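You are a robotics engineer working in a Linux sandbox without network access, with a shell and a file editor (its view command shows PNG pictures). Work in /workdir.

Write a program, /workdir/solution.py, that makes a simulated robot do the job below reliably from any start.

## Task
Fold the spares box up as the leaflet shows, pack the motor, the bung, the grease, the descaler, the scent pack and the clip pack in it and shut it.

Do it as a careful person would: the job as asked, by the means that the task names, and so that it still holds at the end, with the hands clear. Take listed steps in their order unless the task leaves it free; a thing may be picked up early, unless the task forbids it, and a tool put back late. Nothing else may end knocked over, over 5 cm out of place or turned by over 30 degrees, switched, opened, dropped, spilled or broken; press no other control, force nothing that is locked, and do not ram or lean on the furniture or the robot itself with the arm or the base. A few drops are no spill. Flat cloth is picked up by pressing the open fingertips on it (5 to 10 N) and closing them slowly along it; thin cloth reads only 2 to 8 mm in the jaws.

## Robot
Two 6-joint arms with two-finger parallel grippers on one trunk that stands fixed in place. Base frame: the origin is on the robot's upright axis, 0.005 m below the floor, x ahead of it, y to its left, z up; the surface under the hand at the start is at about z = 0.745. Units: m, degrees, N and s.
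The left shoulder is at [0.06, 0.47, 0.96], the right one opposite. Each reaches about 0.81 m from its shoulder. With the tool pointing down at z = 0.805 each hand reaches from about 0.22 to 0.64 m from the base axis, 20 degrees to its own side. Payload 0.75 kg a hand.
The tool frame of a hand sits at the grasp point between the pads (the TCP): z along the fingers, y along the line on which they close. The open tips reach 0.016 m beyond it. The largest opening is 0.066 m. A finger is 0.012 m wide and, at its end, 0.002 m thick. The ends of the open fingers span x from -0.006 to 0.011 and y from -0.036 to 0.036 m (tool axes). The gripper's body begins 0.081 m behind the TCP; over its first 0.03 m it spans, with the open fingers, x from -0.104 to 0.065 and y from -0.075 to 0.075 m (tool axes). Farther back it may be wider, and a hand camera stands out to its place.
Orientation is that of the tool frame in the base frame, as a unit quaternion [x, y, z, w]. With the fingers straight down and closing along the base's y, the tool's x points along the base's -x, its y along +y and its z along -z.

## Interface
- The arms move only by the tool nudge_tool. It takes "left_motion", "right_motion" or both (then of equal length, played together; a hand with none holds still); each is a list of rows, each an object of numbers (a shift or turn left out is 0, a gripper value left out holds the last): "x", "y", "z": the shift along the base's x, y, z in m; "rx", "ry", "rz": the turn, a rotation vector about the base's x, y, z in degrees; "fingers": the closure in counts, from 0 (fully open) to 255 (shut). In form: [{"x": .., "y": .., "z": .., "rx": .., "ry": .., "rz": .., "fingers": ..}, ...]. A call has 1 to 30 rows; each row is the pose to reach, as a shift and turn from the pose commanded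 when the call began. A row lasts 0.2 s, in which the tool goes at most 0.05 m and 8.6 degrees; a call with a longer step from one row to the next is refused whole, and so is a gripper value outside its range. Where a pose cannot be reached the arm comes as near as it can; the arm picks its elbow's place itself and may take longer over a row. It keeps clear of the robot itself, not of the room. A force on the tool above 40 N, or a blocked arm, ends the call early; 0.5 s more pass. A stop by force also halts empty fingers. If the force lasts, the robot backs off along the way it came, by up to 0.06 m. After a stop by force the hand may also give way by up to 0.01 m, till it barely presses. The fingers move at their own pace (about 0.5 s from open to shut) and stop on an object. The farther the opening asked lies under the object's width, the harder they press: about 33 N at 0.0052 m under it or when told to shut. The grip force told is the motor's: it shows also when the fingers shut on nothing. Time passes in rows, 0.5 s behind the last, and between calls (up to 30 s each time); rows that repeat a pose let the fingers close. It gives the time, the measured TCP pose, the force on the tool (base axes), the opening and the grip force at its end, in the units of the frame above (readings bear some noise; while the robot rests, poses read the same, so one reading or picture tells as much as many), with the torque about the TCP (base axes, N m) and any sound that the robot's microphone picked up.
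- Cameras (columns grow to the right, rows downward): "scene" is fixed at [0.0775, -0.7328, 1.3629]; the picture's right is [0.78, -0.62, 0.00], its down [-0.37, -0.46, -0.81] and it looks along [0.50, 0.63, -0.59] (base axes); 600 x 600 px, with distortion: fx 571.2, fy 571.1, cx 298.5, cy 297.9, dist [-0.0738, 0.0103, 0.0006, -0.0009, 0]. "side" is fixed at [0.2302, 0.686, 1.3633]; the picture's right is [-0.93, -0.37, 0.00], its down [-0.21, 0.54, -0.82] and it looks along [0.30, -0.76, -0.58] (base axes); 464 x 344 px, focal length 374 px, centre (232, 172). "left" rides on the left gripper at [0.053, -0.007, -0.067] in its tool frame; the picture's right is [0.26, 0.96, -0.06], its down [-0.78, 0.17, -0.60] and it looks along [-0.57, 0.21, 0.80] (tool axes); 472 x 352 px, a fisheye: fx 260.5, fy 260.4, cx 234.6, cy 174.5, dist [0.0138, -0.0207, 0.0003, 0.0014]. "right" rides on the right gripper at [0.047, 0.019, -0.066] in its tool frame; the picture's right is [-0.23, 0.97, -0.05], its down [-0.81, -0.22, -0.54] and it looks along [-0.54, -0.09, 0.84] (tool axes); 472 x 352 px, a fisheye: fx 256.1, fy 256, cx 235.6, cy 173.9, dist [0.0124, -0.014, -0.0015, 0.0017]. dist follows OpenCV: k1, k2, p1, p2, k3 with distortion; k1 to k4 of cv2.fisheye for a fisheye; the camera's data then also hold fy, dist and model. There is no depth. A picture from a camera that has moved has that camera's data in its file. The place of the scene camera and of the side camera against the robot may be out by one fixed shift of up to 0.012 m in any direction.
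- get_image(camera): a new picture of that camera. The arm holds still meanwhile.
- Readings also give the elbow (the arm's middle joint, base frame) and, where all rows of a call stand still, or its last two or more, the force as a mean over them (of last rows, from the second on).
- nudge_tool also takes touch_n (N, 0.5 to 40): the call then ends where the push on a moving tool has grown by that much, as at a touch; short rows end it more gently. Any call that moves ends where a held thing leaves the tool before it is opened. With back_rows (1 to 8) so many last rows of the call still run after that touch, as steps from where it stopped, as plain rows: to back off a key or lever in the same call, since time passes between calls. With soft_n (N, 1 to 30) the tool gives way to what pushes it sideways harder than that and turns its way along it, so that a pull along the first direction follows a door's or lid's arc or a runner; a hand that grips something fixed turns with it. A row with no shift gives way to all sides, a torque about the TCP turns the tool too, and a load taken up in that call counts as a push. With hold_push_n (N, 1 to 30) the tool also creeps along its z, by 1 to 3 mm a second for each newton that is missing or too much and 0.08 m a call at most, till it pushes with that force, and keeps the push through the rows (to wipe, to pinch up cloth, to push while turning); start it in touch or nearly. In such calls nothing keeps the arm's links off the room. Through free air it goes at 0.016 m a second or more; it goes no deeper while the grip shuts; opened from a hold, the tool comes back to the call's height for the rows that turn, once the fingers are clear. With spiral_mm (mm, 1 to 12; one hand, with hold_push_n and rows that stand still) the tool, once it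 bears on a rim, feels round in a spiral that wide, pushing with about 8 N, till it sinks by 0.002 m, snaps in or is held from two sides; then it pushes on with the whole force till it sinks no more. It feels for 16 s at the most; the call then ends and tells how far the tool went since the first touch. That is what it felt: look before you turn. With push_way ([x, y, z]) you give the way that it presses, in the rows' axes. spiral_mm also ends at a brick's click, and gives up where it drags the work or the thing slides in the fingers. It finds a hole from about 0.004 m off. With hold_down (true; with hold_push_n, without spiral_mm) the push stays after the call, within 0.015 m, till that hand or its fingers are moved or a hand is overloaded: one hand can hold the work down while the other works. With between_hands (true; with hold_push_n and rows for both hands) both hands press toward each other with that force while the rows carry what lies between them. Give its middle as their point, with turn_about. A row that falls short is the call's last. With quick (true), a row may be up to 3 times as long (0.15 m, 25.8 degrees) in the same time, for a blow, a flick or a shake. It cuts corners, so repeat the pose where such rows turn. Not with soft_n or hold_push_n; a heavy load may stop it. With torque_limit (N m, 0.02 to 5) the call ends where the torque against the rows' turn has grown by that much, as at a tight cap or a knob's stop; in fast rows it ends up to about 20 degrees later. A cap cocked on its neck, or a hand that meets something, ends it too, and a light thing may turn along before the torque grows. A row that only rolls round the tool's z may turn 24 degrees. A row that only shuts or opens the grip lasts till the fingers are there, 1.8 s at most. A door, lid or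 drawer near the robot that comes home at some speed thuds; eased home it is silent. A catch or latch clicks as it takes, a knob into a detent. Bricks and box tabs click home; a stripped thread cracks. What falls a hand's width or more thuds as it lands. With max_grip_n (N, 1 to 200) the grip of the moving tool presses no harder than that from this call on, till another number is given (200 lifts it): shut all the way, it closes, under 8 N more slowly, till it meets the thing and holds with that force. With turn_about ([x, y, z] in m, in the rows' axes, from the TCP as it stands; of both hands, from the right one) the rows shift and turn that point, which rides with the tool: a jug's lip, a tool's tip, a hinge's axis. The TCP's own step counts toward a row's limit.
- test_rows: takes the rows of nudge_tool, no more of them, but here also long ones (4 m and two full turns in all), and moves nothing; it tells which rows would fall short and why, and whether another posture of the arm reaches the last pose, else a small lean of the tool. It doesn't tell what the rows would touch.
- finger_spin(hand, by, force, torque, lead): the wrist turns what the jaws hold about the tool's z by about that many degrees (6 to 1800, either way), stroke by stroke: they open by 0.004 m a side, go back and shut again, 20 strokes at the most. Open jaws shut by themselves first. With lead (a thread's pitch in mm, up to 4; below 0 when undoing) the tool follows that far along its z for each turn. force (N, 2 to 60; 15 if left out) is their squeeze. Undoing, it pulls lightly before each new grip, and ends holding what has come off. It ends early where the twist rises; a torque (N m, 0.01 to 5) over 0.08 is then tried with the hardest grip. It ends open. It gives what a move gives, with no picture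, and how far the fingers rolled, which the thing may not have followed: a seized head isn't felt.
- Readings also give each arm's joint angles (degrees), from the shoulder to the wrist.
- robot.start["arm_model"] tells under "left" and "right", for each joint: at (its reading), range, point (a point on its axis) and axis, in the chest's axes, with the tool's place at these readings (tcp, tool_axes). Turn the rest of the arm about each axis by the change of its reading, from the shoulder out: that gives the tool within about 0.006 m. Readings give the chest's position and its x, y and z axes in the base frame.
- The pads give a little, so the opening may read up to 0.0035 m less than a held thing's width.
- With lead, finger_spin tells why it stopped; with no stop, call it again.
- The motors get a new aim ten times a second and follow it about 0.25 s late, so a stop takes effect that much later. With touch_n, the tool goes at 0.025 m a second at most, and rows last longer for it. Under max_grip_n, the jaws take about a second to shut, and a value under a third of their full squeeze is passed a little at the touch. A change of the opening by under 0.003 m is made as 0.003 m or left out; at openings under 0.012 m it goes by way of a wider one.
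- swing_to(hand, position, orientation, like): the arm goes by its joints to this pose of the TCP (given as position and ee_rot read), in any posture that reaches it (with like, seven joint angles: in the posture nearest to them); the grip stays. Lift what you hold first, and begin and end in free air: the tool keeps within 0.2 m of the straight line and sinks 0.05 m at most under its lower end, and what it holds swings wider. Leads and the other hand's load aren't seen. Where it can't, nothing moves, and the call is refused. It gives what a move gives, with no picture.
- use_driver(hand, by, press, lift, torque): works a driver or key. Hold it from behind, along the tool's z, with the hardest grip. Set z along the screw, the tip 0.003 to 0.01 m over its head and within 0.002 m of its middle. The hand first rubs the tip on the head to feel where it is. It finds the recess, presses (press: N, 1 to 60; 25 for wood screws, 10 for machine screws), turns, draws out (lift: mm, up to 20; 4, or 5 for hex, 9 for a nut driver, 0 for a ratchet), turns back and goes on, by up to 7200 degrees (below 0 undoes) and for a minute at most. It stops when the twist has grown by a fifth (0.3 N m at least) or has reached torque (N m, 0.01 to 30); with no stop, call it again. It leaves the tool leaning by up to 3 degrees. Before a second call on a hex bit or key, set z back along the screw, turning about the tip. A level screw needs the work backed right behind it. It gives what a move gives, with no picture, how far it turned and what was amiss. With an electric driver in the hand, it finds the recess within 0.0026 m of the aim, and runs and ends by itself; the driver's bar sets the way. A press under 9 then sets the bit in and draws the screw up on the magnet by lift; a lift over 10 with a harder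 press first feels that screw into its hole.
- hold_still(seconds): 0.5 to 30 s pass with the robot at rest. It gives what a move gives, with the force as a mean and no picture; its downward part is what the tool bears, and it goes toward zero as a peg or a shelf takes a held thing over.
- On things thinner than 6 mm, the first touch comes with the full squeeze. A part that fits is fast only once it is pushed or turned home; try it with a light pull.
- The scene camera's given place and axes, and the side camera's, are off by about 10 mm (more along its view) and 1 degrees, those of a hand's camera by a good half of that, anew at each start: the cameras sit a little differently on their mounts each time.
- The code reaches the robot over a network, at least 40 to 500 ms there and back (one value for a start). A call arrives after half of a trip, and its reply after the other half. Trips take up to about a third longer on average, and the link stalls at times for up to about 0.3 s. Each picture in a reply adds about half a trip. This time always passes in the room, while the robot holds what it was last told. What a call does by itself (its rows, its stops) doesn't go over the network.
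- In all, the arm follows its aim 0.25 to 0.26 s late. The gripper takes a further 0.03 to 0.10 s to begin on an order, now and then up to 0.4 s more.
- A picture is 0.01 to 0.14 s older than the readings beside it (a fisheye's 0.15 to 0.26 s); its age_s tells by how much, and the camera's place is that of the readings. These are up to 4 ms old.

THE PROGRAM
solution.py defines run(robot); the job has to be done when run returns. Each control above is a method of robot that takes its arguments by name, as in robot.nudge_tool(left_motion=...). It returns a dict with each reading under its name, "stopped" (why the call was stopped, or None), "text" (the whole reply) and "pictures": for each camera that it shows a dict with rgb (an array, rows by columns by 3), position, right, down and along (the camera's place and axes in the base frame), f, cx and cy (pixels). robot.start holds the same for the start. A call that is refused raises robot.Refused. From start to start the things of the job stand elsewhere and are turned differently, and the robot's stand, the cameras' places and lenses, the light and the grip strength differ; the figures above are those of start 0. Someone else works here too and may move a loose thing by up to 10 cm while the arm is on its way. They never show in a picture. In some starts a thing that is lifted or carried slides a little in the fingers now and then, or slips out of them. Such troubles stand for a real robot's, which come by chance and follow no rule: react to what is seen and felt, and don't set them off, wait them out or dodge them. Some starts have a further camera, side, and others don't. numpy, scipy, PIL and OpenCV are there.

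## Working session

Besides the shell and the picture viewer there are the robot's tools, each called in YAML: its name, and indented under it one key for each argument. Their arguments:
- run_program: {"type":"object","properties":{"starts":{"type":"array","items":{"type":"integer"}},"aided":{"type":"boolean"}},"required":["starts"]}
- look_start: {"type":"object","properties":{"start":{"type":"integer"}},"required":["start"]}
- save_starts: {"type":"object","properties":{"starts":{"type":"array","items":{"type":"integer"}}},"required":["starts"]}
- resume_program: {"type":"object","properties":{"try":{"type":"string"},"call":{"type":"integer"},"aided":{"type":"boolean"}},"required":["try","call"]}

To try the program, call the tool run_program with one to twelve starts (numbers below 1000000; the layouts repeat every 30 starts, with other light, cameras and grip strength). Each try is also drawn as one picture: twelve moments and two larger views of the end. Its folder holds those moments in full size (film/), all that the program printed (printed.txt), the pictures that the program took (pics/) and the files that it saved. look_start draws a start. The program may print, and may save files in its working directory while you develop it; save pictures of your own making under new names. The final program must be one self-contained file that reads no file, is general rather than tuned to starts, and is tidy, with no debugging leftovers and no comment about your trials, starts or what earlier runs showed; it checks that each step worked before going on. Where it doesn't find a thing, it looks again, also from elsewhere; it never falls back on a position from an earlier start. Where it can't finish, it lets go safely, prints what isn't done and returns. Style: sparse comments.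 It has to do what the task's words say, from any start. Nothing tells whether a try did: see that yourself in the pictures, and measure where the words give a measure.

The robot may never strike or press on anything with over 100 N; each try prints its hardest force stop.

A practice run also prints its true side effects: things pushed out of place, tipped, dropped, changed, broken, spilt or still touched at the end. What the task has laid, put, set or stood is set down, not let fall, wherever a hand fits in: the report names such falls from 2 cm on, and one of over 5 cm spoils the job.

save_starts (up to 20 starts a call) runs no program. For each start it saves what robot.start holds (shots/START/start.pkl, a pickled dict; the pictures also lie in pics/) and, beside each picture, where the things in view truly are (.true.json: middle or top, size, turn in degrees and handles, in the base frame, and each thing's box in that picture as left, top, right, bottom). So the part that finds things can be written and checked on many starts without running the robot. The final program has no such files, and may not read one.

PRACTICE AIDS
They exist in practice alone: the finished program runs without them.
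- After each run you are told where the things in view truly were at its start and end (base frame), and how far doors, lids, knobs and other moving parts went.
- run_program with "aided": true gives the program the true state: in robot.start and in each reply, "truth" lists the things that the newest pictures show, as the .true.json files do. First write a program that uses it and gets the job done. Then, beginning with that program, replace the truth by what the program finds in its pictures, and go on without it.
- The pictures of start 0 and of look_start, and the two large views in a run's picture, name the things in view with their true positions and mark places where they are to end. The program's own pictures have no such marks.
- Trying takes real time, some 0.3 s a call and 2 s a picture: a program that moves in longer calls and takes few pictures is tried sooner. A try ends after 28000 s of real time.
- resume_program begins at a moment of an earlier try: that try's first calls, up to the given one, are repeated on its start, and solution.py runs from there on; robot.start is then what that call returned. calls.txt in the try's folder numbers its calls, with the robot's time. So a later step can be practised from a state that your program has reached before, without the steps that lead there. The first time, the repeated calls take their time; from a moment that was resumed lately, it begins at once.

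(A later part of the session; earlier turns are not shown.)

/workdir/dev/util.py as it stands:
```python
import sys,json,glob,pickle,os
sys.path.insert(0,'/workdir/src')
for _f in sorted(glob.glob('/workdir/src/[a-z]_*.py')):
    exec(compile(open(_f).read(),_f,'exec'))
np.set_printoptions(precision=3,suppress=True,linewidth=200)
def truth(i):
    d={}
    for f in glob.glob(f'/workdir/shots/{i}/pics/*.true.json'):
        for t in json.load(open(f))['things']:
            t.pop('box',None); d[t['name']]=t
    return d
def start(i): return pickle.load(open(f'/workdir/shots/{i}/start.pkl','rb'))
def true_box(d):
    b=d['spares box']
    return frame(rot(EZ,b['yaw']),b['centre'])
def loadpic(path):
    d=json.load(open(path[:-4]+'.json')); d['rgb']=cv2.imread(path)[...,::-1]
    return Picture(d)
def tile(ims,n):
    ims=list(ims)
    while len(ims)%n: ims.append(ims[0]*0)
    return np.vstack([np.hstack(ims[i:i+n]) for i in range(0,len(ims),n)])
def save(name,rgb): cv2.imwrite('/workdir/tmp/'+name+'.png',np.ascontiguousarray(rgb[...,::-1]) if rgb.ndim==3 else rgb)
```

```bash
cd /workdir && cat src/n_lid.py && cat src/z_job.py
```

```text
WINGS = [("wing", 1), ("wing", -1)]
LID_SPOT = np.array([0, -55, 53.5]) * MM
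# back wall, lid (degrees), the finger's place along the lid (mm), the hand's elevation, which finger it is
LIFTING_KEYS = [(10, 0, 172, 32, -1), (0.7, 0, 150, 32, -1), (0.7, 0, 138, 32, -1), (25, 0, 136, 30, -1), (55, 5, 139, 25, -1),
                (90, 14, 137, 4, -1), (90, 14, 68, 4, -1), (90, 14, 64, 14, -1), (90, 14, 124, 25, 1)]
LOWERING_KEYS = [(90, 0, 50, 28, 1), (90, 32, 58, 0, 1), (90, 66, 52, 0, 1), (90, 73, 53, 0, 1), (90, 81, 54, 0, 1)]


class Closer(Builder):
    """Bends the lid's wings and flap and shuts the lid."""

    def plan_turn(self, arm, name, spots, angle):
        """The jaws take a flap of the raised lid at a spot (radius, place along the crease) and turn it."""
        start, back = self.scene.angles[name], self.scene.angles["back"]
        grips, at = pairs(leaning(85), np.insert(np.array(spots, float) * MM, 1, 0, 1))
        best = None
        for short, sink in ((s, k) for s in (0, 10, 20, 30) for k in (0, 0.5, 0.9)):
            states = [{name: start + t * (angle - short - start), "back": back * (1 - sink * t * t)}
                      for t in (0, *np.linspace(0, 1, 7))]
            turns = np.array([self.scene.crease(name, s) @ frame(rot(EZ, s[name])) for s in states])
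            paths = turns @ placed(grips, TIP, at)[:, None]
            paths[:, 0] = paths[:, 0] @ shift(-0.04 * EZ)
            merit = -0.5 * grips[:, 2, 2] ** 2 - 3 * np.linalg.norm(at - at[0], axis=1) - short / 25 - sink / 10
            i, score = self.choose(arm, paths, merit, [0.036] * 2 + [3 * MM] * 6, states, [name], 0, self.beside(arm),
                                   best.score if best else -np.inf)
            if i is not None:
                best = Stroke(arm, paths[i], 0.036, score, name=name, states=states)
        return best

    def turn_panel(self, name, angle):
        arm, spots = self.aft, (0, 20, -20) if name == "flap" else [-name[1] * y for y in (250, 230, 205)]
        self.withdraw(self.fore)
        stroke = needed(self.plan_turn(arm, name, [(28, spot) for spot in spots], angle))
        angles = np.array([state[name] for state in stroke.states])
        self.approach(stroke)
        self.pinch(stroke)
        self.follow(arm, stroke.poses[2:], turn=5, rest=6)
        last = int(np.argmin(abs(angles - sprung_back(angles[-1] - 8))))
        self.scene.angles.update(stroke.states[last])
        self.follow(arm, stroke.poses[-2:last - 1:-1])
        self.fingers(arm, 0.02)
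        arm.holds = None
        self.follow(arm, [shift(EZ * 0.03) @ stroke.poses[last] @ shift(-0.04 * EZ)])
        self.inspect(arm, name, "back", "lid")

    def plan_raise(self, arm):
        """The jaws take a wing and lift the lid by it."""
        best = None
        for name, angle in ((wing, a) for a in (85, 75, 65, 55) for wing in WINGS):
            states = [{}] + [{"back": a} for a in np.linspace(self.scene.angles["back"], angle, 7)]
            grips, at = pairs(leaning(85), [np.array([28, 0, -name[1] * y]) * MM for y in (225, 205, 190)])
            turns = np.array([self.scene.crease(name, s) for s in states]) @ frame(rot(EZ, self.scene.angles[name]))
            paths = turns @ placed(grips, TIP, at)[:, None]
            paths[:, 0] = shift(0.035 * EZ) @ paths[:, 0]
            i, score = self.choose(arm, paths, (angle - 85) / 25 - 0.5 * grips[:, 2, 2] ** 2, [0.024] * 2 + [3 * MM] * 6,
                                   states, [name], 0, self.beside(arm), best.score if best else -np.inf)
            if i is not None:
                best = Stroke(arm, paths[i], 0.024, score, name=name)
        return best

    def lift_lid(self):
        """Bend the lid up once, so that it stays off the table and a finger can get under it."""
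        arm = self.aft
        self.withdraw(self.fore)
        stroke = needed(self.plan_raise(arm))
        self.approach(stroke)
        self.pinch(stroke)
        self.follow(arm, stroke.poses[2:], step=0.015, rest=15)
        self.follow(arm, stroke.poses[-2:1:-1], step=0.015)
        self.scene.angles["back"] = 10
        self.let_go(arm)
        self.inspect(arm, "lid", "back")

    def plan_lowering(self, arm):
        """The lower finger lifts the lid, the upper one takes over, and the lower one ends behind the back wall."""
        back, bent = self.scene.angles["back"], self.scene.angles["lid"]
        pushing = [(raised, bent, 124, 25, 1) for raised in np.linspace(min(back - 12, 100 - bent), 104 - bent, 4)]
        keys = (pushing if back + bent > 45 else LIFTING_KEYS) + LOWERING_KEYS
        states = [{"back": key[0], "lid": key[1]} if key[0] + key[1] > max(back + bent, 10) else {} for key in keys]
        H, frames = self.scene.crease("back"), []
        for raised, lid, radius, hand, finger in keys:
            tip = (rot(EZ, raised) @ [51, 0, 0] + rot(EZ, raised + lid) @ [radius, -2, 0]) * MM
            R = rot(EZ, hand or np.degrees(np.arcsin((2.5 * MM - tip[0]) / MAX_OPENING)))
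            frames.append(H @ frame(R, tip - finger * R[:, 1] * MAX_OPENING / 2))
        return self.plan_jaws(arm, np.array(frames), [0], [MAX_OPENING] * len(frames), states, LID + ["table"], self.beside(arm))

    def plan_tuck(self, arm):
        """The shut fingertips push the lid's flap in behind the front wall."""
        rest = self.scene.angles["flap"]
        keys = [(66, rest, 22), (66, rest, 2), (66, (rest + 108) / 2, 2), (66, 108, 2), (72, 108, 2), (78, 106, 2)]
        states = [{"back": 90, "lid": lid, "flap": flap} for lid, flap, _ in keys]
        places = [apply(self.scene.crease("flap", s), rot(EZ, flap) @ [24, -off, 0] * MM) for s, (_, flap, off) in zip(states, keys)]
        frames = frame(self.scene.crease("back")[:3, :3] @ rot(EZ, 142), np.array(places))
        return self.plan_jaws(arm, frames, [0], [0] * len(keys), states, LID + FRONT, self.beside(arm))

    def plan_lid_press(self, arm):
        frames = frame(self.scene.crease("back")[:3, :3] @ rot(EZ, 100), apply(self.scene.box, [LID_SPOT + 0.045 * EZ, LID_SPOT]))
        return self.plan_jaws(arm, frames, [0], [0, 0], None, LID, None)

    def press_lid(self):
        stroke = self.single_handed(self.plan_lid_press)
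        self.follow(stroke.arm, stroke.poses[1:], -EZ, step=0.005)
        self.reach(stroke.arm, stroke.poses[1], -EZ, 9)
        self.follow(stroke.arm, stroke.poses[:1])
        self.inspect(stroke.arm, *LID)

    def watch_lid(self):
        """See from afar whether the lid has sprung up, before a hand goes over the box."""
        self.park(self.aft)
        seen, angles = self.glance(self.aft, "back", "lid")[1], self.scene.angles
        if abs(seen["back"] + seen["lid"] - angles["back"] - angles["lid"]) > 20:
            angles.update(back=seen["back"], lid=seen["lid"])

    def shut_lid(self):
        fore, aft, ahead = self.fore, self.aft, self.scene.box[:3, 1]
        self.withdraw(fore)
        low = needed(self.plan_lowering(aft))
        self.approach(low)
        tuck = needed(self.plan_tuck(fore))
        backstop = placed(tuck.poses[0, :3, :3], tuck.tip, apply(self.scene.box, [0, -0.086, 0.035]))
        self.travel(fore, shift(-ahead * 0.03) @ backstop, 0, near=tuck.route[0])
        self.follow(fore, [backstop])
        self.scene.angles.update(back=70, lid=30)
        self.follow(aft, low.poses[1:-4])
        self.follow(aft, low.poses[-4:-2], [-2 * ahead, -2 * EZ - ahead], step=0.005)
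        if self.reach(aft, low.poses[-3], -EZ, 6) > 0.012:
            raise Trouble("the lid does not go down")
        self.follow(fore, [shift(-ahead * 0.035) @ backstop, shift(-ahead * 0.02) @ tuck.poses[0]], rest=0)
        self.follow(fore, tuck.poses[:4], np.outer([0, 0, 1.5, 1.5], ahead), step=0.005)
        self.reach(fore, tuck.poses[3], ahead, 7)
        self.together({aft: (low.poses[-3:], -5 * EZ - 2.5 * ahead), fore: (tuck.poses[3:], fore.push)}, 5)
        self.reach(aft, low.poses[-1], -EZ, 12)
        home = placed(tuck.poses[0, :3, :3], TIP, apply(self.scene.box, LID_SPOT))
        self.follow(fore, [shift(EZ * 0.01 - ahead * 0.03) @ tuck.poses[-1]])
        self.follow(fore, [shift(EZ * 0.045 - ahead * 0.05) @ home, shift(EZ * 0.045) @ home], rest=0)
        self.follow(fore, [home], -3 * EZ, step=0.005)
        self.reach(fore, home, -EZ, 9)
        self.follow(aft, [aft.tool() @ shift(-0.07 * EZ)])
        self.follow(fore, [shift(EZ * 0.015) @ home, shift(EZ * 0.06 - ahead * 0.05) @ home])
        self.scene.angles.update(back=88, lid=90, flap=89)
        self.watch_lid()
        self.inspect(fore, *LID)
MOST_TRIES = 14


class Job(Closer):
    """Takes, again and again, the first step that the cameras show to be undone."""

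    def __init__(self, robot):
        super().__init__(robot)
        self.place = self.carried = None
        self.bends, self.tries = {}, Counter()

    def short(self, name, wanted):
        """Whether a fold stays under the wanted angle; one that has often been worked on is let off a little."""
        worked = self.tries["crimp", name] + self.tries["crease_ear", name]
        return self.scene.angles[name] < wanted - 2 * np.clip(worked - 1, 0, 4)

    def overbend(self, name, first, wanted):
        """How far to bend a crease: further each time that it has sprung back short of the wanted angle."""
        more = np.clip((wanted - self.scene.angles[name]) / 0.55, 3, 10)
        return np.clip(self.bends.get(name, 0) + more, first, 172)

    def wall_steps(self):
        angles, sides = self.scene.angles, (-self.near, self.near)
        if max(angles["side", s] for s in sides) < 12:
            for thing in self.scene.things:
                if self.off_work(thing.pose[:3, 3]) < WORK_ROOM:
                    yield "making room", self.set_aside, thing
            if misplacement(self.scene.box, self.first_place) > (2 if self.aft.holds else 1):
                yield "placing the blank", self.push_blank
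        for s in sides:
            if angles["side", s] < 14 or angles["side", s] < 42 and angles["front ear", s] > 30:
                yield "lifting the sides", self.lift_side, s
        for s in sides[::-1]:
            if angles["side", s] < 42:
                yield "drawing the sides up", self.draw_side, ("side", s)
            if self.short(("side", s), 82 if s == self.near else 79) and ("front ear", s) not in self.bends:
                yield "creasing the sides", self.crimp, ("side", s), 156
        for ear in FRONT_EARS[::-self.near] + BACK_EARS[::-self.near]:
            if angles[ear] < 42:
                yield "turning the ears in", self.turn_ear, ear
            if self.short(ear, 75):
                yield "creasing the ears", self.crease_ear, ear, self.overbend(ear, 154 if ear in FRONT_EARS else 164, 88)
        if angles["front"] < 30:
            yield "raising the front wall", self.raise_front
        elif angles["front"] < 80 or angles["rim"] + angles["inner"] < 165:
            yield "rolling the front wall over", self.roll_front
        yield "locking the front wall", self.lock_front, 26

    def steps(self):
        scene, angles = self.scene, self.scene.angles
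        if self.place is None:
            yield "finding the box", self.start
        if angles["back"] + angles["lid"] > 168:
            if angles["back"] + angles["lid"] < max(172, 178 - 2 * self.tries["press_lid",]):
                yield "pressing the lid home", self.press_lid
            return
        astray = misplacement(scene.box, self.place) > (2.5 if self.aft.holds else 1.6)
        if astray and angles["side", self.near] > 70 and angles["back"] + angles["lid"] < 110:
            yield "drawing the box into place", self.drag_box
        if self.clicks < 2:
            yield from self.wall_steps()
        if angles["lid"] < 20:
            for ear in BACK_EARS[::-self.near]:
                if self.short(ear, 83) and self.bends.get(ear, 0) < 172:
                    yield "creasing the ears", self.crease_ear, ear, self.overbend(ear, 164, 88)
        if angles["back"] < 20 and min(angles[wing] for wing in WINGS) < 42:
            yield "raising the back wall", self.raise_back
        found = {thing.name: thing for thing in scene.things}
        for name in KINDS:
            if name not in found:
                yield "finding the " + name, self.search
            elif not found[name].packed:
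                yield "packing the " + name, self.pack, found[name]
        for wing in WINGS[::-self.near]:
            if angles[wing] < 42:
                yield "turning the wings up", self.turn_panel, wing, 125
        if angles["flap"] < 55:
            yield "turning the flap up", self.turn_panel, "flap", 135
        for wing in WINGS[::-self.near]:
            if self.short(wing, 88) and angles["lid"] < 20:
                yield "creasing the wings", self.crimp, wing, self.overbend(wing, 165, 93)
        if angles["back"] + 0.75 * angles["lid"] < 4:
            yield "lifting the lid", self.lift_lid
        yield "shutting the lid", self.shut_lid

    def start(self):
        self.survey([Picture(data) for data in self.robot.start["pictures"].values()])
        self.choose_place()

    def free_hands(self):
        if self.carried:
            self.end_carry()
        for arm in sorted(self.arms.values(), key=lambda arm: bool(arm.holds)):
            self.back_off(arm)

    def recover(self):
        """Take the hands off the work and see how the box is now."""
        self.free_hands()
        if self.clicks >= 2:
            self.watch_lid()
            self.inspect(self.fore, *LID, *BACK_EARS, doubtful=True)
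        elif self.place is not None:
            begun = min(self.scene.angles[ear] for ear in FRONT_EARS + BACK_EARS) > 60
            self.park(self.aft)
            self.inspect(self.fore, *SIDES, *BACK_EARS, *(FRONT if begun else FRONT_EARS), doubtful=True)

    def attempt(self, action, *arguments):
        try:
            action(*arguments)
        except (Trouble, ArithmeticError, ValueError, IndexError, cv2.error) as trouble:
            print("While %s: %s" % (self.doing, trouble))
            return False
        return True

    def work(self):
        while step := next(self.steps(), None):
            self.doing, action, *arguments = step
            task = action.__name__, *arguments[:1]
            self.tries[task] += 1
            if self.tries[task] > MOST_TRIES:
                return False
            if not self.attempt(action, *arguments) and not any(self.attempt(self.recover) for _ in range(3)):
                return False
        self.doing = "tucking the wings and the flap in"
        return min(self.scene.angles[name] for name in LID) > 30

    def stand_back(self):
        self.attempt(self.free_hands)
        for arm in self.arms.values():
            self.attempt(self.park, arm)


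def run(robot):
    job = Job(robot)
    try:
        print("The box is folded, packed and shut." if job.work() else "Not done: %s, and what comes after it." % job.doing)
    finally:
        job.stand_back()
```

```bash
cd /workdir && cat src/i_track.py
```

```text
FOLDS = [name for name in PANELS if name not in ("bottom", "rim")]
WIDE_SEARCH = 0.11


def _faces():
    """The planes that bound each panel as a convex slab, and the panel of each."""
    planes = []
    for k, (_, _, _, outline) in enumerate(PANELS.values()):
        hull = cv2.convexHull(np.float32(outline))[:, 0]
        normals = unit(np.roll(hull, -1, 0) - hull)[:, ::-1] * [1, -1]
        planes += [(*n, 0, -n @ p, k) for n, p in zip(normals, hull)] + [(0, 0, s, -HALF_CARD * MM, k) for s in (-1, 1)]
    return np.array(planes)[:, :4], np.array(planes)[:, 4].astype(int)


def _lines(step=7 * MM):
    """Points along the panels' edges on both faces: place, direction, panel, and whether the edge is a cut."""
    lines = []
    for k, (_, _, _, outline) in enumerate(PANELS.values()):
        for a, b in zip(outline, np.roll(outline, -1, 0)):
            count, way = round(np.linalg.norm(b - a) / step), unit(b - a)
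            for p in np.linspace(a, b, 2 * count + 1)[1::2]:
                out = way[::-1] * [MM, -MM]
                cut = not any(within(other[3], p + 0.3 * out) for other in PANELS.values())
                lines += [((*p - (not cut) * HALF_CARD * out, HALF_CARD * MM), (*way, 0), k, cut),
                          ((*p, -HALF_CARD * MM), (*way, 0), k, cut)]
    return map(np.array, zip(*lines))


FACE_PLANES, FACE_PANELS = _faces()
LINE_POINTS, LINE_WAYS, LINE_PANELS, LINE_CUT = _lines()


def line_points(frames, chosen=slice(None), along=0):
    T = frames[LINE_PANELS[chosen]]
    return np.einsum("nij,nj->ni", T[:, :3, :3], LINE_POINTS[chosen] + along * LINE_WAYS[chosen]) + T[:, :3, 3]


def first_hit(frames, eye, points):
    """At what share of the way from the eye to each point the card is met."""
    planes = np.einsum("ni,nij->nj", FACE_PLANES, inv(frames)[FACE_PANELS])
    slopes = np.float32(planes[:, :3]) @ np.float32(points - eye).T + np.float32(1e-12)
    shares, starts = np.float32(-planes @ np.append(eye, 1))[:, None] / slopes, np.unique(FACE_PANELS, return_index=True)[1][1:]
    entry = np.array([part.max(0) for part in np.split(np.where(slopes < 0, shares, 0), starts)])
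    leave = np.array([part.min(0) for part in np.split(np.where(slopes > 0, shares, 99), starts)])
    return np.where(entry < leave, entry, np.inf).min(0)


class Sight:
    """What one picture shows of the card."""

    def __init__(self, picture, scene):
        self.picture, self.eye, arm = picture, picture.pose[:3, 3], picture.arm
        card = np.clip((picture.tint[..., 0] - arm.table[0]) / (arm.card[0] - arm.table[0]), 0, 1.1)
        rays = picture.rays(np.dstack(np.indices(card.shape)[::-1])) @ picture.pose[:3, :3].T
        clear = (picture.clear > 0) & ~behind_stand(self.eye, rays)
        for thing in scene.things:
            if apply(inv(picture.pose), thing.pose[:3, 3])[2] > 0.05 and not thing.packed:
                clear &= ~grown(thing_mask(picture, thing), 4)
        self.layers = np.dstack([card, np.log(blur(picture.rgb.mean(2), 0.6) + 15), clear]).astype(np.float32)
        ground = self.eye + rays * (self.eye[2] - scene.table) / np.maximum(-rays[..., 2:], 0.01)
        bare = (TABLE_GRID.read(scene.inland, ground) > 0) & (scene.gaps(ground, np.zeros(1), only=scene.blocks) > 0)
        exposed = (picture.rgb.max(2) < 252) & (blur(picture.rgb.max(2), 2) > 14)
        self.votes = (np.clip((card - 0.65) / 0.25, -1, np.where(bare, 1, 0.3)) * clear * exposed).astype(np.float32)

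    def edges(self, frames):
        """The line points that the card does not hide, a way across each, and 1 where that leads off the box."""
        points = line_points(frames)
        chosen = np.flatnonzero(first_hit(frames, self.eye, points) > 0.996)
        points = points[chosen]
        across = unit(np.cross(line_points(frames, chosen, MM) - points, points - self.eye))
        beside = points + across * np.array([0.8, 4, -0.8, -4])[:, None, None] * MM
        free = np.isinf(first_hit(frames, self.eye, beside.reshape(-1, 3))).reshape(2, 2, -1).all(1)
        return chosen, across * np.where(free[1], -1, 1)[:, None], free.any(0)

    def match(self, frames, span):
        """Look for the box's edges within so many pixels of where they should be."""
        chosen, across, outer = self.edges(frames)
        points = line_points(frames, chosen)
        uv, normals = image_normals(self.picture, points, across, line_points(frames, chosen, 1) - points, None)
        offsets, along = np.arange(-span - 2.0, span + 3), np.arange(-3, 4, 2)[:, None, None] * normals[:, ::-1] * [1, -1]
        profiles = np.mean([sample(self.layers, (uv + side)[:, None] + normals[:, None] * offsets[:, None]) for side in along], 0)
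        steps = profiles[:, :-2] - profiles[:, 2:]
        contrast = abs(steps[..., 1]) / 0.1
        contrast = np.where(outer[:, None], np.maximum(steps[..., 0] / 0.25 + 0.4 * np.tanh(contrast / 2), 0), contrast)
        nearness = np.exp(-0.5 * (offsets[1:-1] / span) ** 2)
        moved, height = peaks(contrast * nearness, contrast > 0.15, offsets[1:-1])
        shown = profiles[..., 2].min(1) > 0.99
        return [v[shown] for v in (chosen, uv + normals * moved[:, None], normals, np.tanh(height), outer)]

    def rate(self, box, angles):
        frames = posed(box, angles)
        chosen, _, _, strength, outer = self.match(frames, 2)
        return (strength - 0.35) @ np.where(LINE_CUT[chosen] | outer, 1, 0.4) + self.votes[box_mask(self.picture, frames)].sum() / 40

    def rate_places(self, box, angles, places, width):
        """How well the card fills the box's outline, and no more, at each of the places."""
        frames = posed(box, angles)
        chosen, across, outer = self.edges(frames)
        points, across = line_points(frames, chosen)[outer][::2], across[outer][::2] * width
        points = apply(inv(box), np.vstack([points - across, points + across]))
        votes = sample(self.votes, self.picture.pixels(np.float32(apply(inv(self.picture.pose) @ places, points))))
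        inner, outer = np.split(votes, 2, 1)
        return (inner - outer - abs(inner + outer) / 2).sum(1)


def moved_box(box, x, y, degrees):
    return box @ shift(MASS_CENTRE) @ flat(x, y, 0, degrees) @ shift(-MASS_CENTRE)


def find_place(sights, box, angles, span):
    """The box's place within about that distance, from coarse to fine."""
    moves = np.indices((13, 13, 13)).reshape(3, -1).T / 6 - 1
    while span > 0.01:
        places = moved_box(box, *(moves * [span, span, 450 * span]).T)
        scores = sum(sight.rate_places(box, angles, places, max(span / 6, 3 * MM)) for sight in sights)
        box, span = places[np.argmax(scores - 4 * (moves ** 2).sum(1))], span / 3
    return box


def surprise(angles, expected):
    return sum(3 * np.log1p(((angles[name] - expected[name]) / 10) ** 2) for name in FOLDS)


def find_folds(sights, box, guess, expected, names):
    angles = dict(guess)
    for name in filter(FOLDS.count, names * min(len(names), 2)):
        def rated(angle):
            trial = {**angles, name: angle}
            return sum(s.rate(box, trial) for s in sights) - surprise(trial, expected)

        angle = max([angles[name], *range(-20 * (angles[PANELS[name][0]] > 45), 112, 5)], key=rated)
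        angles[name] = max(angle + np.arange(-3, 4, 1.5), key=rated)
    return angles


def fit_box(sights, box, angles, names):
    """Fit place and folds to the edges; gives them, and how much of the outline was found."""
    spread = np.r_[4 * MM, 4 * MM, 2, [10 if name in names else 3 * bool(angles[name]) for name in FOLDS],
                   [0.003] * 3 * len(sights)]

    def state(x):
        x = x * spread
        return moved_box(box, *x[:3]), {**angles, **{name: angles[name] + a for name, a in zip(FOLDS, x[3:])}}

    def frames(x):
        shape, turns = posed(*state(x)), (x * spread)[3 + len(FOLDS):].reshape(-1, 3)
        return [shift(s.eye) @ twist([0, 0, 0, *turn]) @ shift(-s.eye) @ shape for s, turn in zip(sights, turns)]

    def misses(x):
        return np.concatenate([((s.picture.project(line_points(F, chosen)) - uv) * normals).sum(1)
                               for s, F, (chosen, uv, normals, _, _) in zip(sights, frames(x), matches)])

    x, units = np.zeros(len(spread)), np.eye(len(spread))
    for span in (6, 4, 3, 3, 2):
        matches = [s.match(F, span) for s, F in zip(sights, frames(x))]
        chosen, _, _, strength, outer = map(np.concatenate, zip(*matches))
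        now, step = misses(x), 0 * x
        slopes = np.array([(misses(x + 0.01 * e) - now) / 0.01 for e in units]).T
        for _ in range(4):
            weights = strength * np.where(outer, 0.3, 0.1) / (1 + ((now + slopes @ step) / (span / 2.5)) ** 2)
            step = -np.linalg.solve(slopes.T * weights @ slopes + units, slopes.T * weights @ now + x)
        x = x + step
    return *state(x), (strength[outer] > 0.5).sum() / (outer.sum() + 5)


def read_box(sights, box, expected, names, span):
    """The best fit, whether the box has moved or not, and whether the named folds have stayed or sprung back."""
    fits = []
    for share in (1, 0.65, 0.3, 0) if names else (1,):
        guess = {**expected, **{name: share * expected[name] for name in names}}
        for place in [box] * (share > 0.5) + [find_place(sights, box, guess, span)]:
            fit = fit_box(sights, place, find_folds(sights, place, guess, expected, names), names)
            fits.append((sum(s.rate(*fit[:2]) for s in sights) - surprise(fit[1], expected), fit))
    return max(fits, key=lambda f: f[0])[1]


class Tracker(Finder):
    """Follows the box's place and folds in the hand cameras."""

    def view_box(self, arm, names, taken):
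        """A sight of the whole box that runs along the named panels and is unlike those already taken."""
        scene, named = self.scene, [k for k, name in enumerate(PANELS) if name in names or not names]
        frames = posed(scene.box, scene.angles)
        points = line_points(frames)
        wanted = [part[np.linspace(0, len(part) - 1, 40, dtype=int)] for part in (points[LINE_CUT], points[np.isin(LINE_PANELS, named)])]
        target = 0.6 * wanted[1].mean(0) + 0.4 * scene.box[:3, 3]

        def merit(ways):
            slant = bool(names) * ((ways @ frames[named, :3, 2].T) ** 2).mean(1)
            return -5 * ways[:, 2] - 4 * slant - sum(20 * np.maximum(ways @ unit(target - s.eye), 0.85) for s in taken)

        return Sight(self.develop(self.view(arm, target, 0.24 + 0.02 * len(taken), merit, np.vstack(wanted))), scene)

    def inspect(self, arm, *names, doubtful=False):
        """Note the box's place and the named folds; a poor fit or an unexpected fold calls for further looks."""
        scene, sights = self.scene, []
        for enough in (0.88, 0.8, 0.65):
            sights.append(self.view_box(arm, names, sights))
            box, angles, found = read_box(sights, scene.box, scene.angles, names, WIDE_SEARCH if doubtful else 0.04)
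            doubtful |= found <= enough or any(abs(angles[name] - scene.angles[name]) > 18 for name in names)
            if found > enough and len(sights) > doubtful:
                scene.box = box
                return scene.angles.update(angles)
        raise Trouble("the box was not made out")

    def glance(self, arm, *names):
        """The box's place and folds as they seem from where the hand is."""
        scene = self.scene
        box, angles, found = read_box([Sight(self.develop(self.look(arm)), scene)], scene.box, scene.angles, names, WIDE_SEARCH)
        return (box, angles) if found > 0.7 else (scene.box, scene.angles)

    def confirm(self, arm):
        box = self.glance(arm)[0]
        if apart(box, self.scene.box)[0] > 0.01:
            self.scene.box = box
            raise Trouble("the box is not where it was")
```

```bash
cd /workdir && cat dev/off.py && cat dev/trace.py && ls runs/079_start96 && cat runs/079_start96/trace.txt | cut -c1-220 | head -60
```

```text
exec(open('/workdir/dev/util.py').read())
for _f in ('harness','trace','why'): exec(open(f'/workdir/dev/{_f}.py').read())
np.set_printoptions(precision=1,suppress=True,linewidth=200)
class Fake: start=start(21); n=0
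def load(ck): return restore(Job, Fake, ck)
def looks(run,first=0,last=99999):
    _register()
    return [dict(_pk.load(open(f,'rb')),n=int(f[-8:-4]),run=run) for f in sorted(glob.glob(f'/workdir/runs/{run}/look_*.pkl')) if first<=int(f[-8:-4])<=last]
def wire(im,p,box,angles,colour=(255,255,0),k=1):
    F=panel_frames(angles)
    for name,(_,_,_,o) in PANELS.items():
        rim=np.linspace(o,np.roll(o,-1,0),6,endpoint=False,axis=1).reshape(-1,2)
        uv=(p.project(apply(box@F[name],np.insert(rim,2,0,1)))+.5)*k-.5
        cv2.polylines(im,[np.round(uv*16).astype(np.int32)],True,colour,1,cv2.LINE_AA,4)
    return im
NAMES = {'front wall': 'front', 'wall top': 'rim', 'inner wall': 'inner', 'back wall': 'back', 'lid': 'lid', 'lid flap': 'flap'}
for _w, _s in (('left', -1), ('right', 1)):
    NAMES.update({_w + ' side': ('side', _s), _w + ' front ear': ('front ear', _s), _w + ' back ear': ('back ear', _s), _w + ' lid wing': ('wing', _s)})
def brief(n): return n if isinstance(n, str) else {'side': 'S', 'front ear': 'FE', 'back ear': 'BE', 'wing': 'W'}[n[0]] + '+-'[n[1] < 0]
LOUD = []; NOTES = []; SHOWN = {}; STOP = []
_look = Rig.look
def _recorded_look(job, arm):
    seen = {}
    if job.robot.truth and {'inspect'} & {f.name for f in _tb.extract_stack()}:
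        for c in {'scene', 'side'} & set(job.cameras):
            job.robot.get_image(camera=c); seen.update(job.robot.fresh)
    p = _look(job, arm)
    job.robot.fresh = {**seen, **job.robot.fresh}
    n = job.robot.base + job.robot.n
    _register()
    _pk.dump(dict(picture=p, truth=job.robot.fresh, all=dict(job.robot.truth), scene=job.scene, arms=job.arms, G=getattr(job, 'G', None),
                  stack=[f.name for f in _tb.extract_stack()][-7:-1], names=getattr(job, 'inspecting', None)), open('look_%04d.pkl' % n, 'wb'))
    return p
Rig.look = _recorded_look
_inspect = Tracker.inspect
def _traced_inspect(job, arm, *names, **k):
    job.inspecting = names; return _inspect(job, arm, *names, **k)
Tracker.inspect = _traced_inspect
_begin = Folder.begin
def _traced_begin(job, s, exact=False):
    NOTES.append('%s%.1f' % (s.arm.hand[0].upper(), s.score)); _begin(job, s, exact)
Folder.begin = _traced_begin
def true_pose(job):
    b = job.robot.truth['spares box']; return flat(*b['centre'], b['yaw'])
class Halt(Exception): pass
_attempt = Job.attempt
def _traced_act(job, action, *args):
    n = job.robot.base + job.robot.n
    checkpoint(job, n, True)
    if action.__name__ in STOP or _time.time() > DEADLINE[0]: print('halt at', n); raise Halt
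    NOTES.clear()
    tag = '#%d %s %s' % (n, action.__name__, ' '.join('%.0f' % a if isinstance(a, (int, float)) else brief(getattr(a, 'name', getattr(a, 'hand', a))) for a in args))
    try:
        return _attempt(job, action, *args)
    finally:
        tr = job.robot.truth; out = []
        if tr and not hasattr(job, 'G') and job.place is not None: job.G = job.scene.box @ inv(true_pose(job))
        for k, name in NAMES.items():
            a, t = job.scene.angles[name], tr[k]['now'] if k in tr else job.scene.angles[name]
            if max(abs(a - SHOWN.get(name, (0, 0))[0]), abs(t - SHOWN.get(name, (0, 0))[1])) > 2.5:
                SHOWN[name] = a, t; out.append('%s=%.0f' % (brief(name), a) + ('(%.0f)' % t if abs(a - t) > 1.5 else ''))
        if job.scene.box is not None:
            B = job.scene.box; out.insert(0, '[%.0f %.0f %.0f]' % (*B[:2, 3] / MM, heading(B)))
            if hasattr(job, 'G') and 'spares box' in tr:
                D = inv(job.G @ true_pose(job)) @ B
                if np.linalg.norm(D[:2, 3]) > 2 * MM or abs(heading(D)) > 1.3: out.insert(1, 'ERR[%.0f %.0f %.0f]' % (*D[:2, 3] / MM, heading(D)))
        _print(tag, *NOTES, *out, file=open('trace.txt', 'a'))
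        if LOUD: print(tag, *NOTES, *out)
Job.attempt = _traced_act
_print = print
def print(*a, **k):
    if a and str(a[0]).startswith('While'): NOTES.append('!! ' + a[0].split(': ', 1)[1][:75] + ' !!')
    _print(*[x[:110] if isinstance(x, str) and x.startswith('While') else x for x in a], **k)
_read_box = read_box
def read_box(sights, *a):
    r = _read_box(sights, *a)
    if r[2] < 0.88: NOTES.append('f%.2f' % r[2])
    return r
DEADLINE = [1e18]
def go(robot, ck=None, stop=(), minutes=45, prepare=lambda job: None):
    LOUD[:] = [1] * bool(ck); STOP[:] = stop; DEADLINE[0] = _time.time() + minutes * 60
    if isinstance(ck, list):
        ck = min(ck, key=lambda c: sum(abs(a.q - joints_of(robot.start, h)).sum() for h, a in restore(Job, robot, c).arms.items()))
    job = restore(Job, robot, ck) if ck else Job(robot)
    job.cameras = getattr(job, 'cameras', list(robot.start['pictures']) if not ck else ['scene'])
    prepare(job)
    try:
        print('DONE' if job.work() else 'NOT DONE'); Job.attempt = _attempt; job.stand_back()
    except Halt: pass
    finally: print('end call', robot.base + robot.n, 'sim', job.reply['time_s'])
    return job
WATCH = []
_send = Rig.send
def _watched_send(job, aims, openings=None, **o):
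    _send(job, aims, openings, **o)
    st = [f.name for f in _tb.extract_stack()]
    if WATCH and any(w in st for w in WATCH) and 'travel' not in st and 'settle' not in st:
        job.robot.get_image(camera='scene'); out = []
        for k, name in NAMES.items():
            if k in job.robot.fresh and abs(job.robot.fresh[k]['now'] - SEEN.get(name, 0)) > 1:
                SEEN[name] = job.robot.fresh[k]['now']; out.append('%s=%.0f' % (brief(name), SEEN[name]))
        arm = next(iter(aims)); D = inv(job.scene.box) @ job.G @ true_pose(job)
        print('   ', job.robot.base + job.robot.n, arm.hand[0], st[-2], 'o%.0f g%.0f' % (arm.opening / MM, job.reply[arm.hand + '_gripper_force']), '[%.0f %.0f %.0f]' % (*D[:2, 3] / MM, heading(D)), *out)
SEEN = {}
Rig.send = _watched_send
calls.txt
ck_632.pkl
ck_666.pkl
ck_673.pkl
ck_680.pkl
film
film.png
log.pkl
look_0635.pkl
look_0659.pkl
look_0662.pkl
look_0664.pkl
look_0666.pkl
look_0667.pkl
look_0669.pkl
look_0671.pkl
look_0673.pkl
look_0674.pkl
look_0676.pkl
look_0678.pkl
look_0680.pkl
look_0681.pkl
look_0683.pkl
look_0685.pkl
look_0687.pkl
pics
printed.txt
solution.py
trace.txt
#632 shut_lid  L-0.4 f0.85 f0.04 f0.30 f0.29 !! the box was not made out !! [408 9 3] front=90 rim=90 inner=91 back=60 lid=89 flap=89 S-=90 FE-=89 BE-=93 W-=91 S+=90 FE+=89 BE+=94 W+=90
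#666 recover  f0.63 f0.38 f0.35 f0.25 !! the box was not made out !! [408 9 3]
#673 recover  f0.53 f0.47 f0.33 f0.33 !! the box was not made out !! [408 9 3]
#680 recover  f0.55 f0.68 f0.40 f0.25 !! the box was not made out !! [408 9 3]
```

```bash
cd /workdir && cat src/f_plan.py && cat src/c_box.py
```

```text
FINGER_BALLS = np.array([
    (0, 1, 14, 1), (6, 1, 14, 1), (-1, 3, 7, 2.5), (7, 3, 7, 2.5), (-3, 4, -1, 3.5), (8, 4, -1, 3.5),
    (-6, 6, -10, 5), (9, 6, -10, 5), (-10, 9, -21, 6.5), (12, 9, -21, 6.5), (-14, 11, -33, 8), (15, 11, -33, 8),
    (-20, 14, -47, 9), (21, 14, -47, 9), (-10, 16, -63, 13), (10, 16, -63, 13)]) * MM
BODY_BALLS = np.array(
    [(x, y, -85, 16) for x in (-9, 9) for y in (-62, -37, -12, 12, 37, 62)]
    + [(52, -12, -78, 13), (52, 12, -78, 13), (32, 0, -82, 14), (-92, -10, -112, 20), (-92, 10, -112, 20),
       (-60, 0, -121, 18), (-15, 0, -115, 30), (0, 0, -155, 32), (0, 0, -200, 42)]) * MM
FOREARM_BALLS = np.linspace(0, 0.85, 6)
COMFORT = np.r_[np.tile(5 * MM - 0.08 * FINGER_BALLS[:, 2], 2), [12 * MM] * (len(BODY_BALLS) + len(FOREARM_BALLS))]
STAND_FRONT, STAND_TOP = 0.183, 0.86


def hand_balls(opening):
    finger = FINGER_BALLS + [0, opening / 2, 0, 0]
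    return np.vstack([finger, finger * [1, -1, 1, 1], BODY_BALLS])


def finger_edges(finger, opening):
    """Tip corners and edge directions of the finger on the +y or -y side, or of both as one (0)."""
    flanks = [(finger, 0, 0.087), (finger, 2 * MM, 0.4)] if finger else [(-1, 2 * MM, 0.4), (1, 2 * MM, 0.4)]
    corners = [(TIP[0] + x * 5 * MM, s * (opening / 2 + y), 16 * MM) for x in (-1, 1) for s, y, _ in flanks]
    return np.array(corners), np.array([(0.35 * x, s * slope, -1) for x in (-1, 1) for s, _, slope in flanks])


def arm_balls(arm, route, opening):
    """Centres (..., balls, 3) and radii of spheres that cover the hand and the forearm."""
    balls = hand_balls(opening)
    tool, points, _ = chain(arm.hand, np.asarray(route) + arm.errors[5:11])
    forearm = points[..., 2:3, :] + FOREARM_BALLS[:, None] * (points[..., 3:4, :] - points[..., 2:3, :])
    centres = np.concatenate([apply(tool, balls[:, :3]), forearm, apply(tool, arm.load[:, :3])], -2)
    return apply(arm.base(arm.errors), centres), np.r_[balls[:, 3], [0.04] * len(FOREARM_BALLS), arm.load[:, 3]]


def block_distance(points, low, high, rounded=False):
    d = np.maximum(low - points, points - high)
    if rounded:
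        d[..., 0], d[..., 1] = np.hypot(points[..., 0], points[..., 1]) - high[0], -1
    outside = np.maximum(d, 0)
    return (np.sqrt(np.einsum("...i,...i", outside, outside))
            + np.minimum(np.maximum(np.maximum(d[..., 0], d[..., 1]), d[..., 2]), 0))


class Thing:
    """A block or a disc that stands on the origin of its pose."""

    packed = staged = doubted = False

    def __init__(self, name, pose, size, rounded):
        self.name, self.pose, self.size, self.rounded = name, pose, np.array(size), rounded

    def block(self):
        return self.pose, self.size * [-0.5, -0.5, 0], self.size * [0.5, 0.5, 1], self.rounded

    def balls(self):
        radius = self.size.min() / 2
        return np.array([(*(self.size / 2 - radius) * [x, y, 0] + EZ * radius, radius)
                         for x in (-1, 0, 1) for y in (-1, 1)])


class Scene:
    """What is known of the table and the things on it."""

    def __init__(self):
        self.box = None
        self.angles = dict.fromkeys(PANELS, 0.0)
        self.table = NOMINAL_TABLE
        self.blocks = {"leaflet": (frame(rot(EY, 15), [0.58, 0, NOMINAL_TABLE]), [0, -0.5, 0], [0.3, 0.5, 0.32])}
        self.things = []
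        self.inland = None

    def crease(self, name, angles=None):
        """Frame of a panel's crease: x out along the unfolded panel, y its inner normal, z the axis."""
        parent = panel_frames({**self.angles, **(angles or {})})[PANELS[name][0]]
        return self.box @ parent @ CREASES[name]

    def gaps(self, centres, radii, angles=None, touched=(), finger=0, ignored=(), only=None):
        """Distance of each sphere from the nearest obstacle; the finger may meet what is touched."""
        blocks = {"table": (np.eye(4), [-9, -9, 0], [9, 9, self.table]),
                  "stand": (np.eye(4), [-1, -1, 0], [STAND_FRONT, 1, STAND_TOP]), **self.blocks}
        if self.box is not None:
            frames = panel_frames({**self.angles, **(angles or {})})
            blocks.update({name: (self.box @ frames[name], *SLABS[name]) for name in PANELS})
        exempt = np.zeros(len(radii))
        exempt[len(FINGER_BALLS) * (finger < 0):len(FINGER_BALLS) * (2 - (finger > 0))] = 1
        nearest = np.ones(centres.shape[:-1])
        blocks.update({thing: thing.block() for thing in self.things})
        for name in set(blocks if only is None else only) - set(ignored):
            pose, *shape = blocks[name]
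            distance = block_distance(apply(inv(pose), centres.reshape(-1, 3)), *shape).reshape(nearest.shape)
            nearest = np.minimum(nearest, distance + exempt * (name in touched))
        return nearest - radii


def ball_gaps(centres, radii, others, other_radii):
    other_radii = np.broadcast_to(other_radii, others.shape[:-1]).ravel()
    others = others.reshape(-1, 3)
    squares = (centres ** 2).sum(-1)[..., None] + (others ** 2).sum(-1) - 2 * centres @ others.T
    return (np.sqrt(np.maximum(squares, 0)) - other_radii).min(-1) - radii


def joint_line(arm, a, b, step=0.02, turn=5.5):
    if a[4] * b[4] < 0:
        # The wrist goes through its straight posture with the other joints at rest.
        across = np.tile(a + (b - a) * a[4] / (a[4] - b[4]), (4, 1))
        across[:, 4] = np.radians(np.linspace(-10, 10, 4)) * np.sign(b[4])
        return [*joint_line(arm, a, across[0]), *across[1:], *joint_line(arm, across[-1], b)]
    move = np.abs(b - a)
    count = int(np.ceil(max(np.degrees(move).max() / turn, apart(arm.tool(a), arm.tool(b))[0] / step, 1)))
    while True:
        line = np.linspace(a, b, count + 1)
        poses = chain(arm.hand, line)[0]
        excess = (np.transpose(apart(poses[:-1], poses[1:])) / [1.4 * step, 1.15 * turn]).max()
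        if excess <= 1:
            return line[1:]
        count = int(np.ceil(count * excess))


class Mover(Rig):
    """Moves through free air that keep clear of the scene and of the other arm."""

    def __init__(self, robot):
        super().__init__(robot)
        self.scene = Scene()
        self.random = np.random.default_rng(0)

    def beside(self, arm):
        """The room that the other arm takes."""
        other = self.other(arm)
        return arm_balls(other, other.q, other.opening)

    def clearance(self, arm, route, opening):
        balls = arm_balls(arm, route, opening)
        return np.minimum(self.scene.gaps(*balls), ball_gaps(*balls, *self.beside(arm)) - 8 * MM).min(-1)

    def reachable(self, arm, point):
        """The orientations with which the fingertips can be brought to a point."""
        return ORIENTATIONS[posture_margin(*arm.solve(frame(ORIENTATIONS, point - ORIENTATIONS @ TIP))) > -0.4]

    def choose(self, arm, paths, merit, opening, states=None, touched=(), finger=0, avoid=None, floor=-np.inf):
        """Index and score of the best of many paths (paths, steps, 4, 4); states are the folds at each step."""
        def bonus(margin):
            return np.where(margin > 0, -2 * (1 - np.minimum(margin, 1)) ** 2, -np.inf)

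        q, spare = arm.solve(paths, arm.solve(paths[:, paths.shape[1] // 2])[0][:, None])
        scores = merit + bonus(posture_margin(q, spare).min(1)) - 0.1 * (q[..., 3] ** 2).max(1)
        order = np.argsort(-scores)
        best = None, floor
        for first in range(0, min(len(order), 4000), 100):
            batch = order[first:first + 100]
            batch = batch[scores[batch] > best[1]]
            room = np.ones(len(batch))
            for k in range(paths.shape[1]):
                if len(batch):
                    balls = arm_balls(arm, q[batch, k], np.broadcast_to(opening, paths.shape[1])[k])
                    gaps = self.scene.gaps(*balls, states and states[k], touched, finger)
                    if avoid:
                        gaps = np.minimum(gaps, (ball_gaps(*balls, *avoid) - 12 * MM) * COMFORT / (25 * MM))
                    room = np.minimum(room, (gaps / COMFORT).min(1))
                    batch, room = (v[scores[batch] + bonus(room) > best[1]] for v in (batch, room))
            if len(batch):
                rated = scores[batch] + bonus(room)
                best = batch[rated.argmax()], rated.max()
        return best

    def _detours(self, arm, goal):
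        def moved(q, up, back):
            T = arm.tool(q)
            wrist = T[:3, 3] - T[:3, 2] * WRIST - arm.shoulder
            shifted = wrist + EZ * up - unit(wrist * [1, 1, 0]) * back
            shifted *= min(1, 0.595 / np.linalg.norm(shifted))
            raised = arm.solve(frame(T[:3, :3], T[:3, 3] + shifted - wrist), q)[0]
            return raised if posture_margin(raised, 1) > 0 else np.r_[raised[:3], q[3:]]

        yield []
        for up, back in ((0.03, 0), (0.07, 0), (0.07, 0.06), (0.12, 0.03), (0.12, 0.12), (0.2, 0.06), (0.2, 0.18)):
            yield [moved(goal, up, back)]
            yield [moved(arm.q, up, back)]
            yield [moved(arm.q, up, back), moved(goal, up, back)]
        for _ in range(150):
            ends = [moved(q, *self.random.uniform(0, [0.2, 0.15])) for q in (arm.q, goal)]
            for q in ends:
                q[0] += self.random.normal(0, 0.12)
            middle = moved(sum(ends) / 2, *self.random.uniform(0, [0.1, 0.15]))
            yield [ends[0], middle, ends[1]]

    def plan(self, arm, goal, opening, margin):
        ends = self.clearance(arm, [arm.q, goal], opening)
        places = [arm.tool(q)[:3, 3] for q in (arm.q, goal)]
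        best = (-1, None)
        for vias in self._detours(arm, goal):
            if any(posture_margin(q, 1) < -0.3 for q in vias):
                continue
            stops = [arm.q] + vias + [goal]
            route = [q for a, b in zip(stops, stops[1:]) for q in joint_line(arm, a, b)]
            path = arm.tool(np.array(route))[:, :3, 3]
            needed = np.min([np.full(len(route), margin)] + [gap - 3 * MM + 0.2 * np.linalg.norm(path - p, axis=1)
                                                             for gap, p in zip(ends, places)], 0)
            slack = (self.clearance(arm, route, opening) - needed).min()
            if slack > best[0]:
                best = slack, route
            if slack >= 0:
                break
        if best[0] < -0.01:
            raise Trouble("no clear way for the %s arm" % arm.hand)
        return best[1]

    def draw_back(self, arm):
        """Leave a cramped place upward or backward, whichever is freer."""
        T = arm.tool()
        paths = shift(np.multiply.outer([0.02, 0.035, 0.05], unit([EZ, EZ - T[:3, 2], -T[:3, 2]]))) @ T
        q, spare = arm.solve(paths, arm.q)
        scores = self.clearance(arm, q, arm.opening).sum(0) + np.minimum(posture_margin(q, spare).min(0), 0) + [0.01, 0, 0]
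        self.follow(arm, [paths[-1, scores.argmax()]], rest=0)

    def travel(self, arm, T, opening=None, exact=False, near=None):
        goal, spare = arm.solve(T, near)
        if posture_margin(goal, spare) < -0.3:
            raise Trouble("a place is out of the %s arm's reach" % arm.hand)
        opening = arm.asked if opening is None else opening
        if self.clearance(arm, [arm.q], max(opening, arm.opening))[0] < 2 * MM:
            self.draw_back(arm)
        for margin in (0.018, 0.04, 0.03):
            route = [arm.q] + self.plan(arm, goal, max(opening, arm.opening), margin)
            try:
                self.send({arm: arm.aims(route[1:] + route[-1:] * 2)}, None if opening == arm.asked else {arm: [opening]})
            except FellShort:
                continue
            if apart(arm.tool(), T)[0] < (0.01 if len(arm.lags) > 4 else 0.03):
                break
            arm.guess_told()
        else:
            raise Trouble("the %s arm did not get to its place" % arm.hand)
        if not len(arm.load):
            arm.learn_lag((route[-1] - route[max(0, len(route) - 4)]) * arm.way > np.radians(0.7))
        if exact:
            self.settle(arm, T)

    def park(self, arm):
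        """Out of the other hand's way, with the camera toward the middle."""
        T = frame(pointing(-81 * SIDE[arm.hand], 25, 0), [0.35, SIDE[arm.hand] * 0.35, 0.99])
        if apart(arm.tool(), T)[0] > 0.02 or arm.asked < MAX_OPENING - MM:
            self.travel(arm, T, MAX_OPENING)
# Box frame: origin in the middle of the bottom panel, y toward the lid, z up; lengths in mm.
HALF_CARD = 1.6
MASS_CENTRE = np.array([0, 62, 0]) * MM


def _mirrored(half):
    return half + [(-x, y) for x, y in reversed(half)]


def _panels():
    """name: (parent, point on the crease, axis of folding, outline in the flat blank)."""
    panels = {
        "bottom": (None, (0, 0), EX, _mirrored([(91.6, -81.6), (91.6, 81.6)])),
        "front": ("bottom", (0, -81.6), -EX, _mirrored([(93.2, -132.6), (93.2, -81.6)])),
        "rim": ("front", (0, -132.6), -EX, _mirrored([(89.3, -139.2), (89.3, -132.6)])),
        "inner": ("rim", (0, -139.2), -EX,
                  _mirrored([(33, -188.3), (35, -191.4), (66, -191.4), (68, -188.3), (86.6, -188.3), (89.3, -139.2)])),
        "back": ("bottom", (0, 81.6), EX, _mirrored([(91.6, 81.6), (91.6, 132.6)])),
        "lid": ("back", (0, 132.6), EX, _mirrored([(87, 132.6), (87, 285.3)])),
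        "flap": ("lid", (0, 285.3), EX, _mirrored([(82, 285.3), (70, 328.8)])),
    }
    for s in (-1, 1):
        def sided(points):
            return [(s * x, y) for x, y in points][::s]
        panels["side", s] = ("bottom", (s * 91.6, 0), -s * EY, sided([(91.6, -78), (143, -78), (143, 78), (91.6, 78)]))
        panels["front ear", s] = (("side", s), (0, -78), -EX,
                                  sided([(95, -137.5), (131.2, -137.5), (141.2, -118), (141.2, -78), (95, -78)]))
        panels["back ear", s] = (("side", s), (0, 78), EX,
                                 sided([(95, 78), (141.2, 78), (141.2, 116.5), (131, 135.8), (95, 135.8)]))
        panels["wing", s] = ("lid", (s * 87, 0), -s * EY,
                             sided([(87, 137.4), (101.5, 142.7), (113.5, 155.3), (123, 170.8), (130, 187.3),
                                    (130, 262.3), (87, 279.7)]))
    return {name: (parent, np.append(pivot, 0) * MM, axis, np.array(outline, float) * MM)
            for name, (parent, pivot, axis, outline) in panels.items()}


PANELS = _panels()
SLABS = {name: (np.append(outline.min(0), -HALF_CARD * MM), np.append(outline.max(0), HALF_CARD * MM))
         for name, (_, _, _, outline) in PANELS.items()}
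CREASES = {name: frame(np.column_stack([np.cross(EZ, axis), EZ, axis]), pivot)
           for name, (_, pivot, axis, _) in PANELS.items()}


def panel_frames(angles):
    frames = {None: np.eye(4)}
    for name, (parent, pivot, axis, _) in PANELS.items():
        frames[name] = frames[parent] @ hinge(pivot, axis, angles.get(name, 0))
    return frames


def posed(box, angles):
    return box @ np.array(list(panel_frames(angles).values())[1:])


def within(outline, points):
    x, y = points[..., 0, None], points[..., 1, None]
    a, b = outline, np.roll(outline, -1, 0)
    crossing = (a[:, 1] > y) != (b[:, 1] > y)
    at = a[:, 0] + (y - a[:, 1]) * (b[:, 0] - a[:, 0]) / (b[:, 1] - a[:, 1] + 1e-12)
    return (crossing & (x < at)).sum(-1) % 2 == 1


def _cut_edges(step=5 * MM):
    """name: points along the panel's cut edges, with their outward normals."""
    edges = {}
    for name, (_, _, _, outline) in PANELS.items():
        points, normals = [], []
        for a, b in zip(outline, np.roll(outline, -1, 0)):
            count = int(np.linalg.norm(b - a) / step)
            normal = unit([b[1] - a[1], a[0] - b[0]])
            for i in range(count):
                p = a + (b - a) * (i + 0.5) / count
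                if not any(within(other[3], p + normal * 0.3 * MM) for other in PANELS.values()):
                    points.append([*p, 0])
                    normals.append([*normal, 0])
        edges[name] = np.reshape(points, (-1, 3)), np.reshape(normals, (-1, 3))
    return edges


CUT_EDGES = _cut_edges()


def _blank_outline():
    points = np.vstack([e[0] for e in CUT_EDGES.values()])
    normals = np.vstack([e[1] for e in CUT_EDGES.values()])
    free = ~np.any([within(p[3], points + normals * 6 * MM) for p in PANELS.values()], 0)
    return points[free] + EZ * HALF_CARD * MM, normals[free]


OUTLINE = _blank_outline()
```

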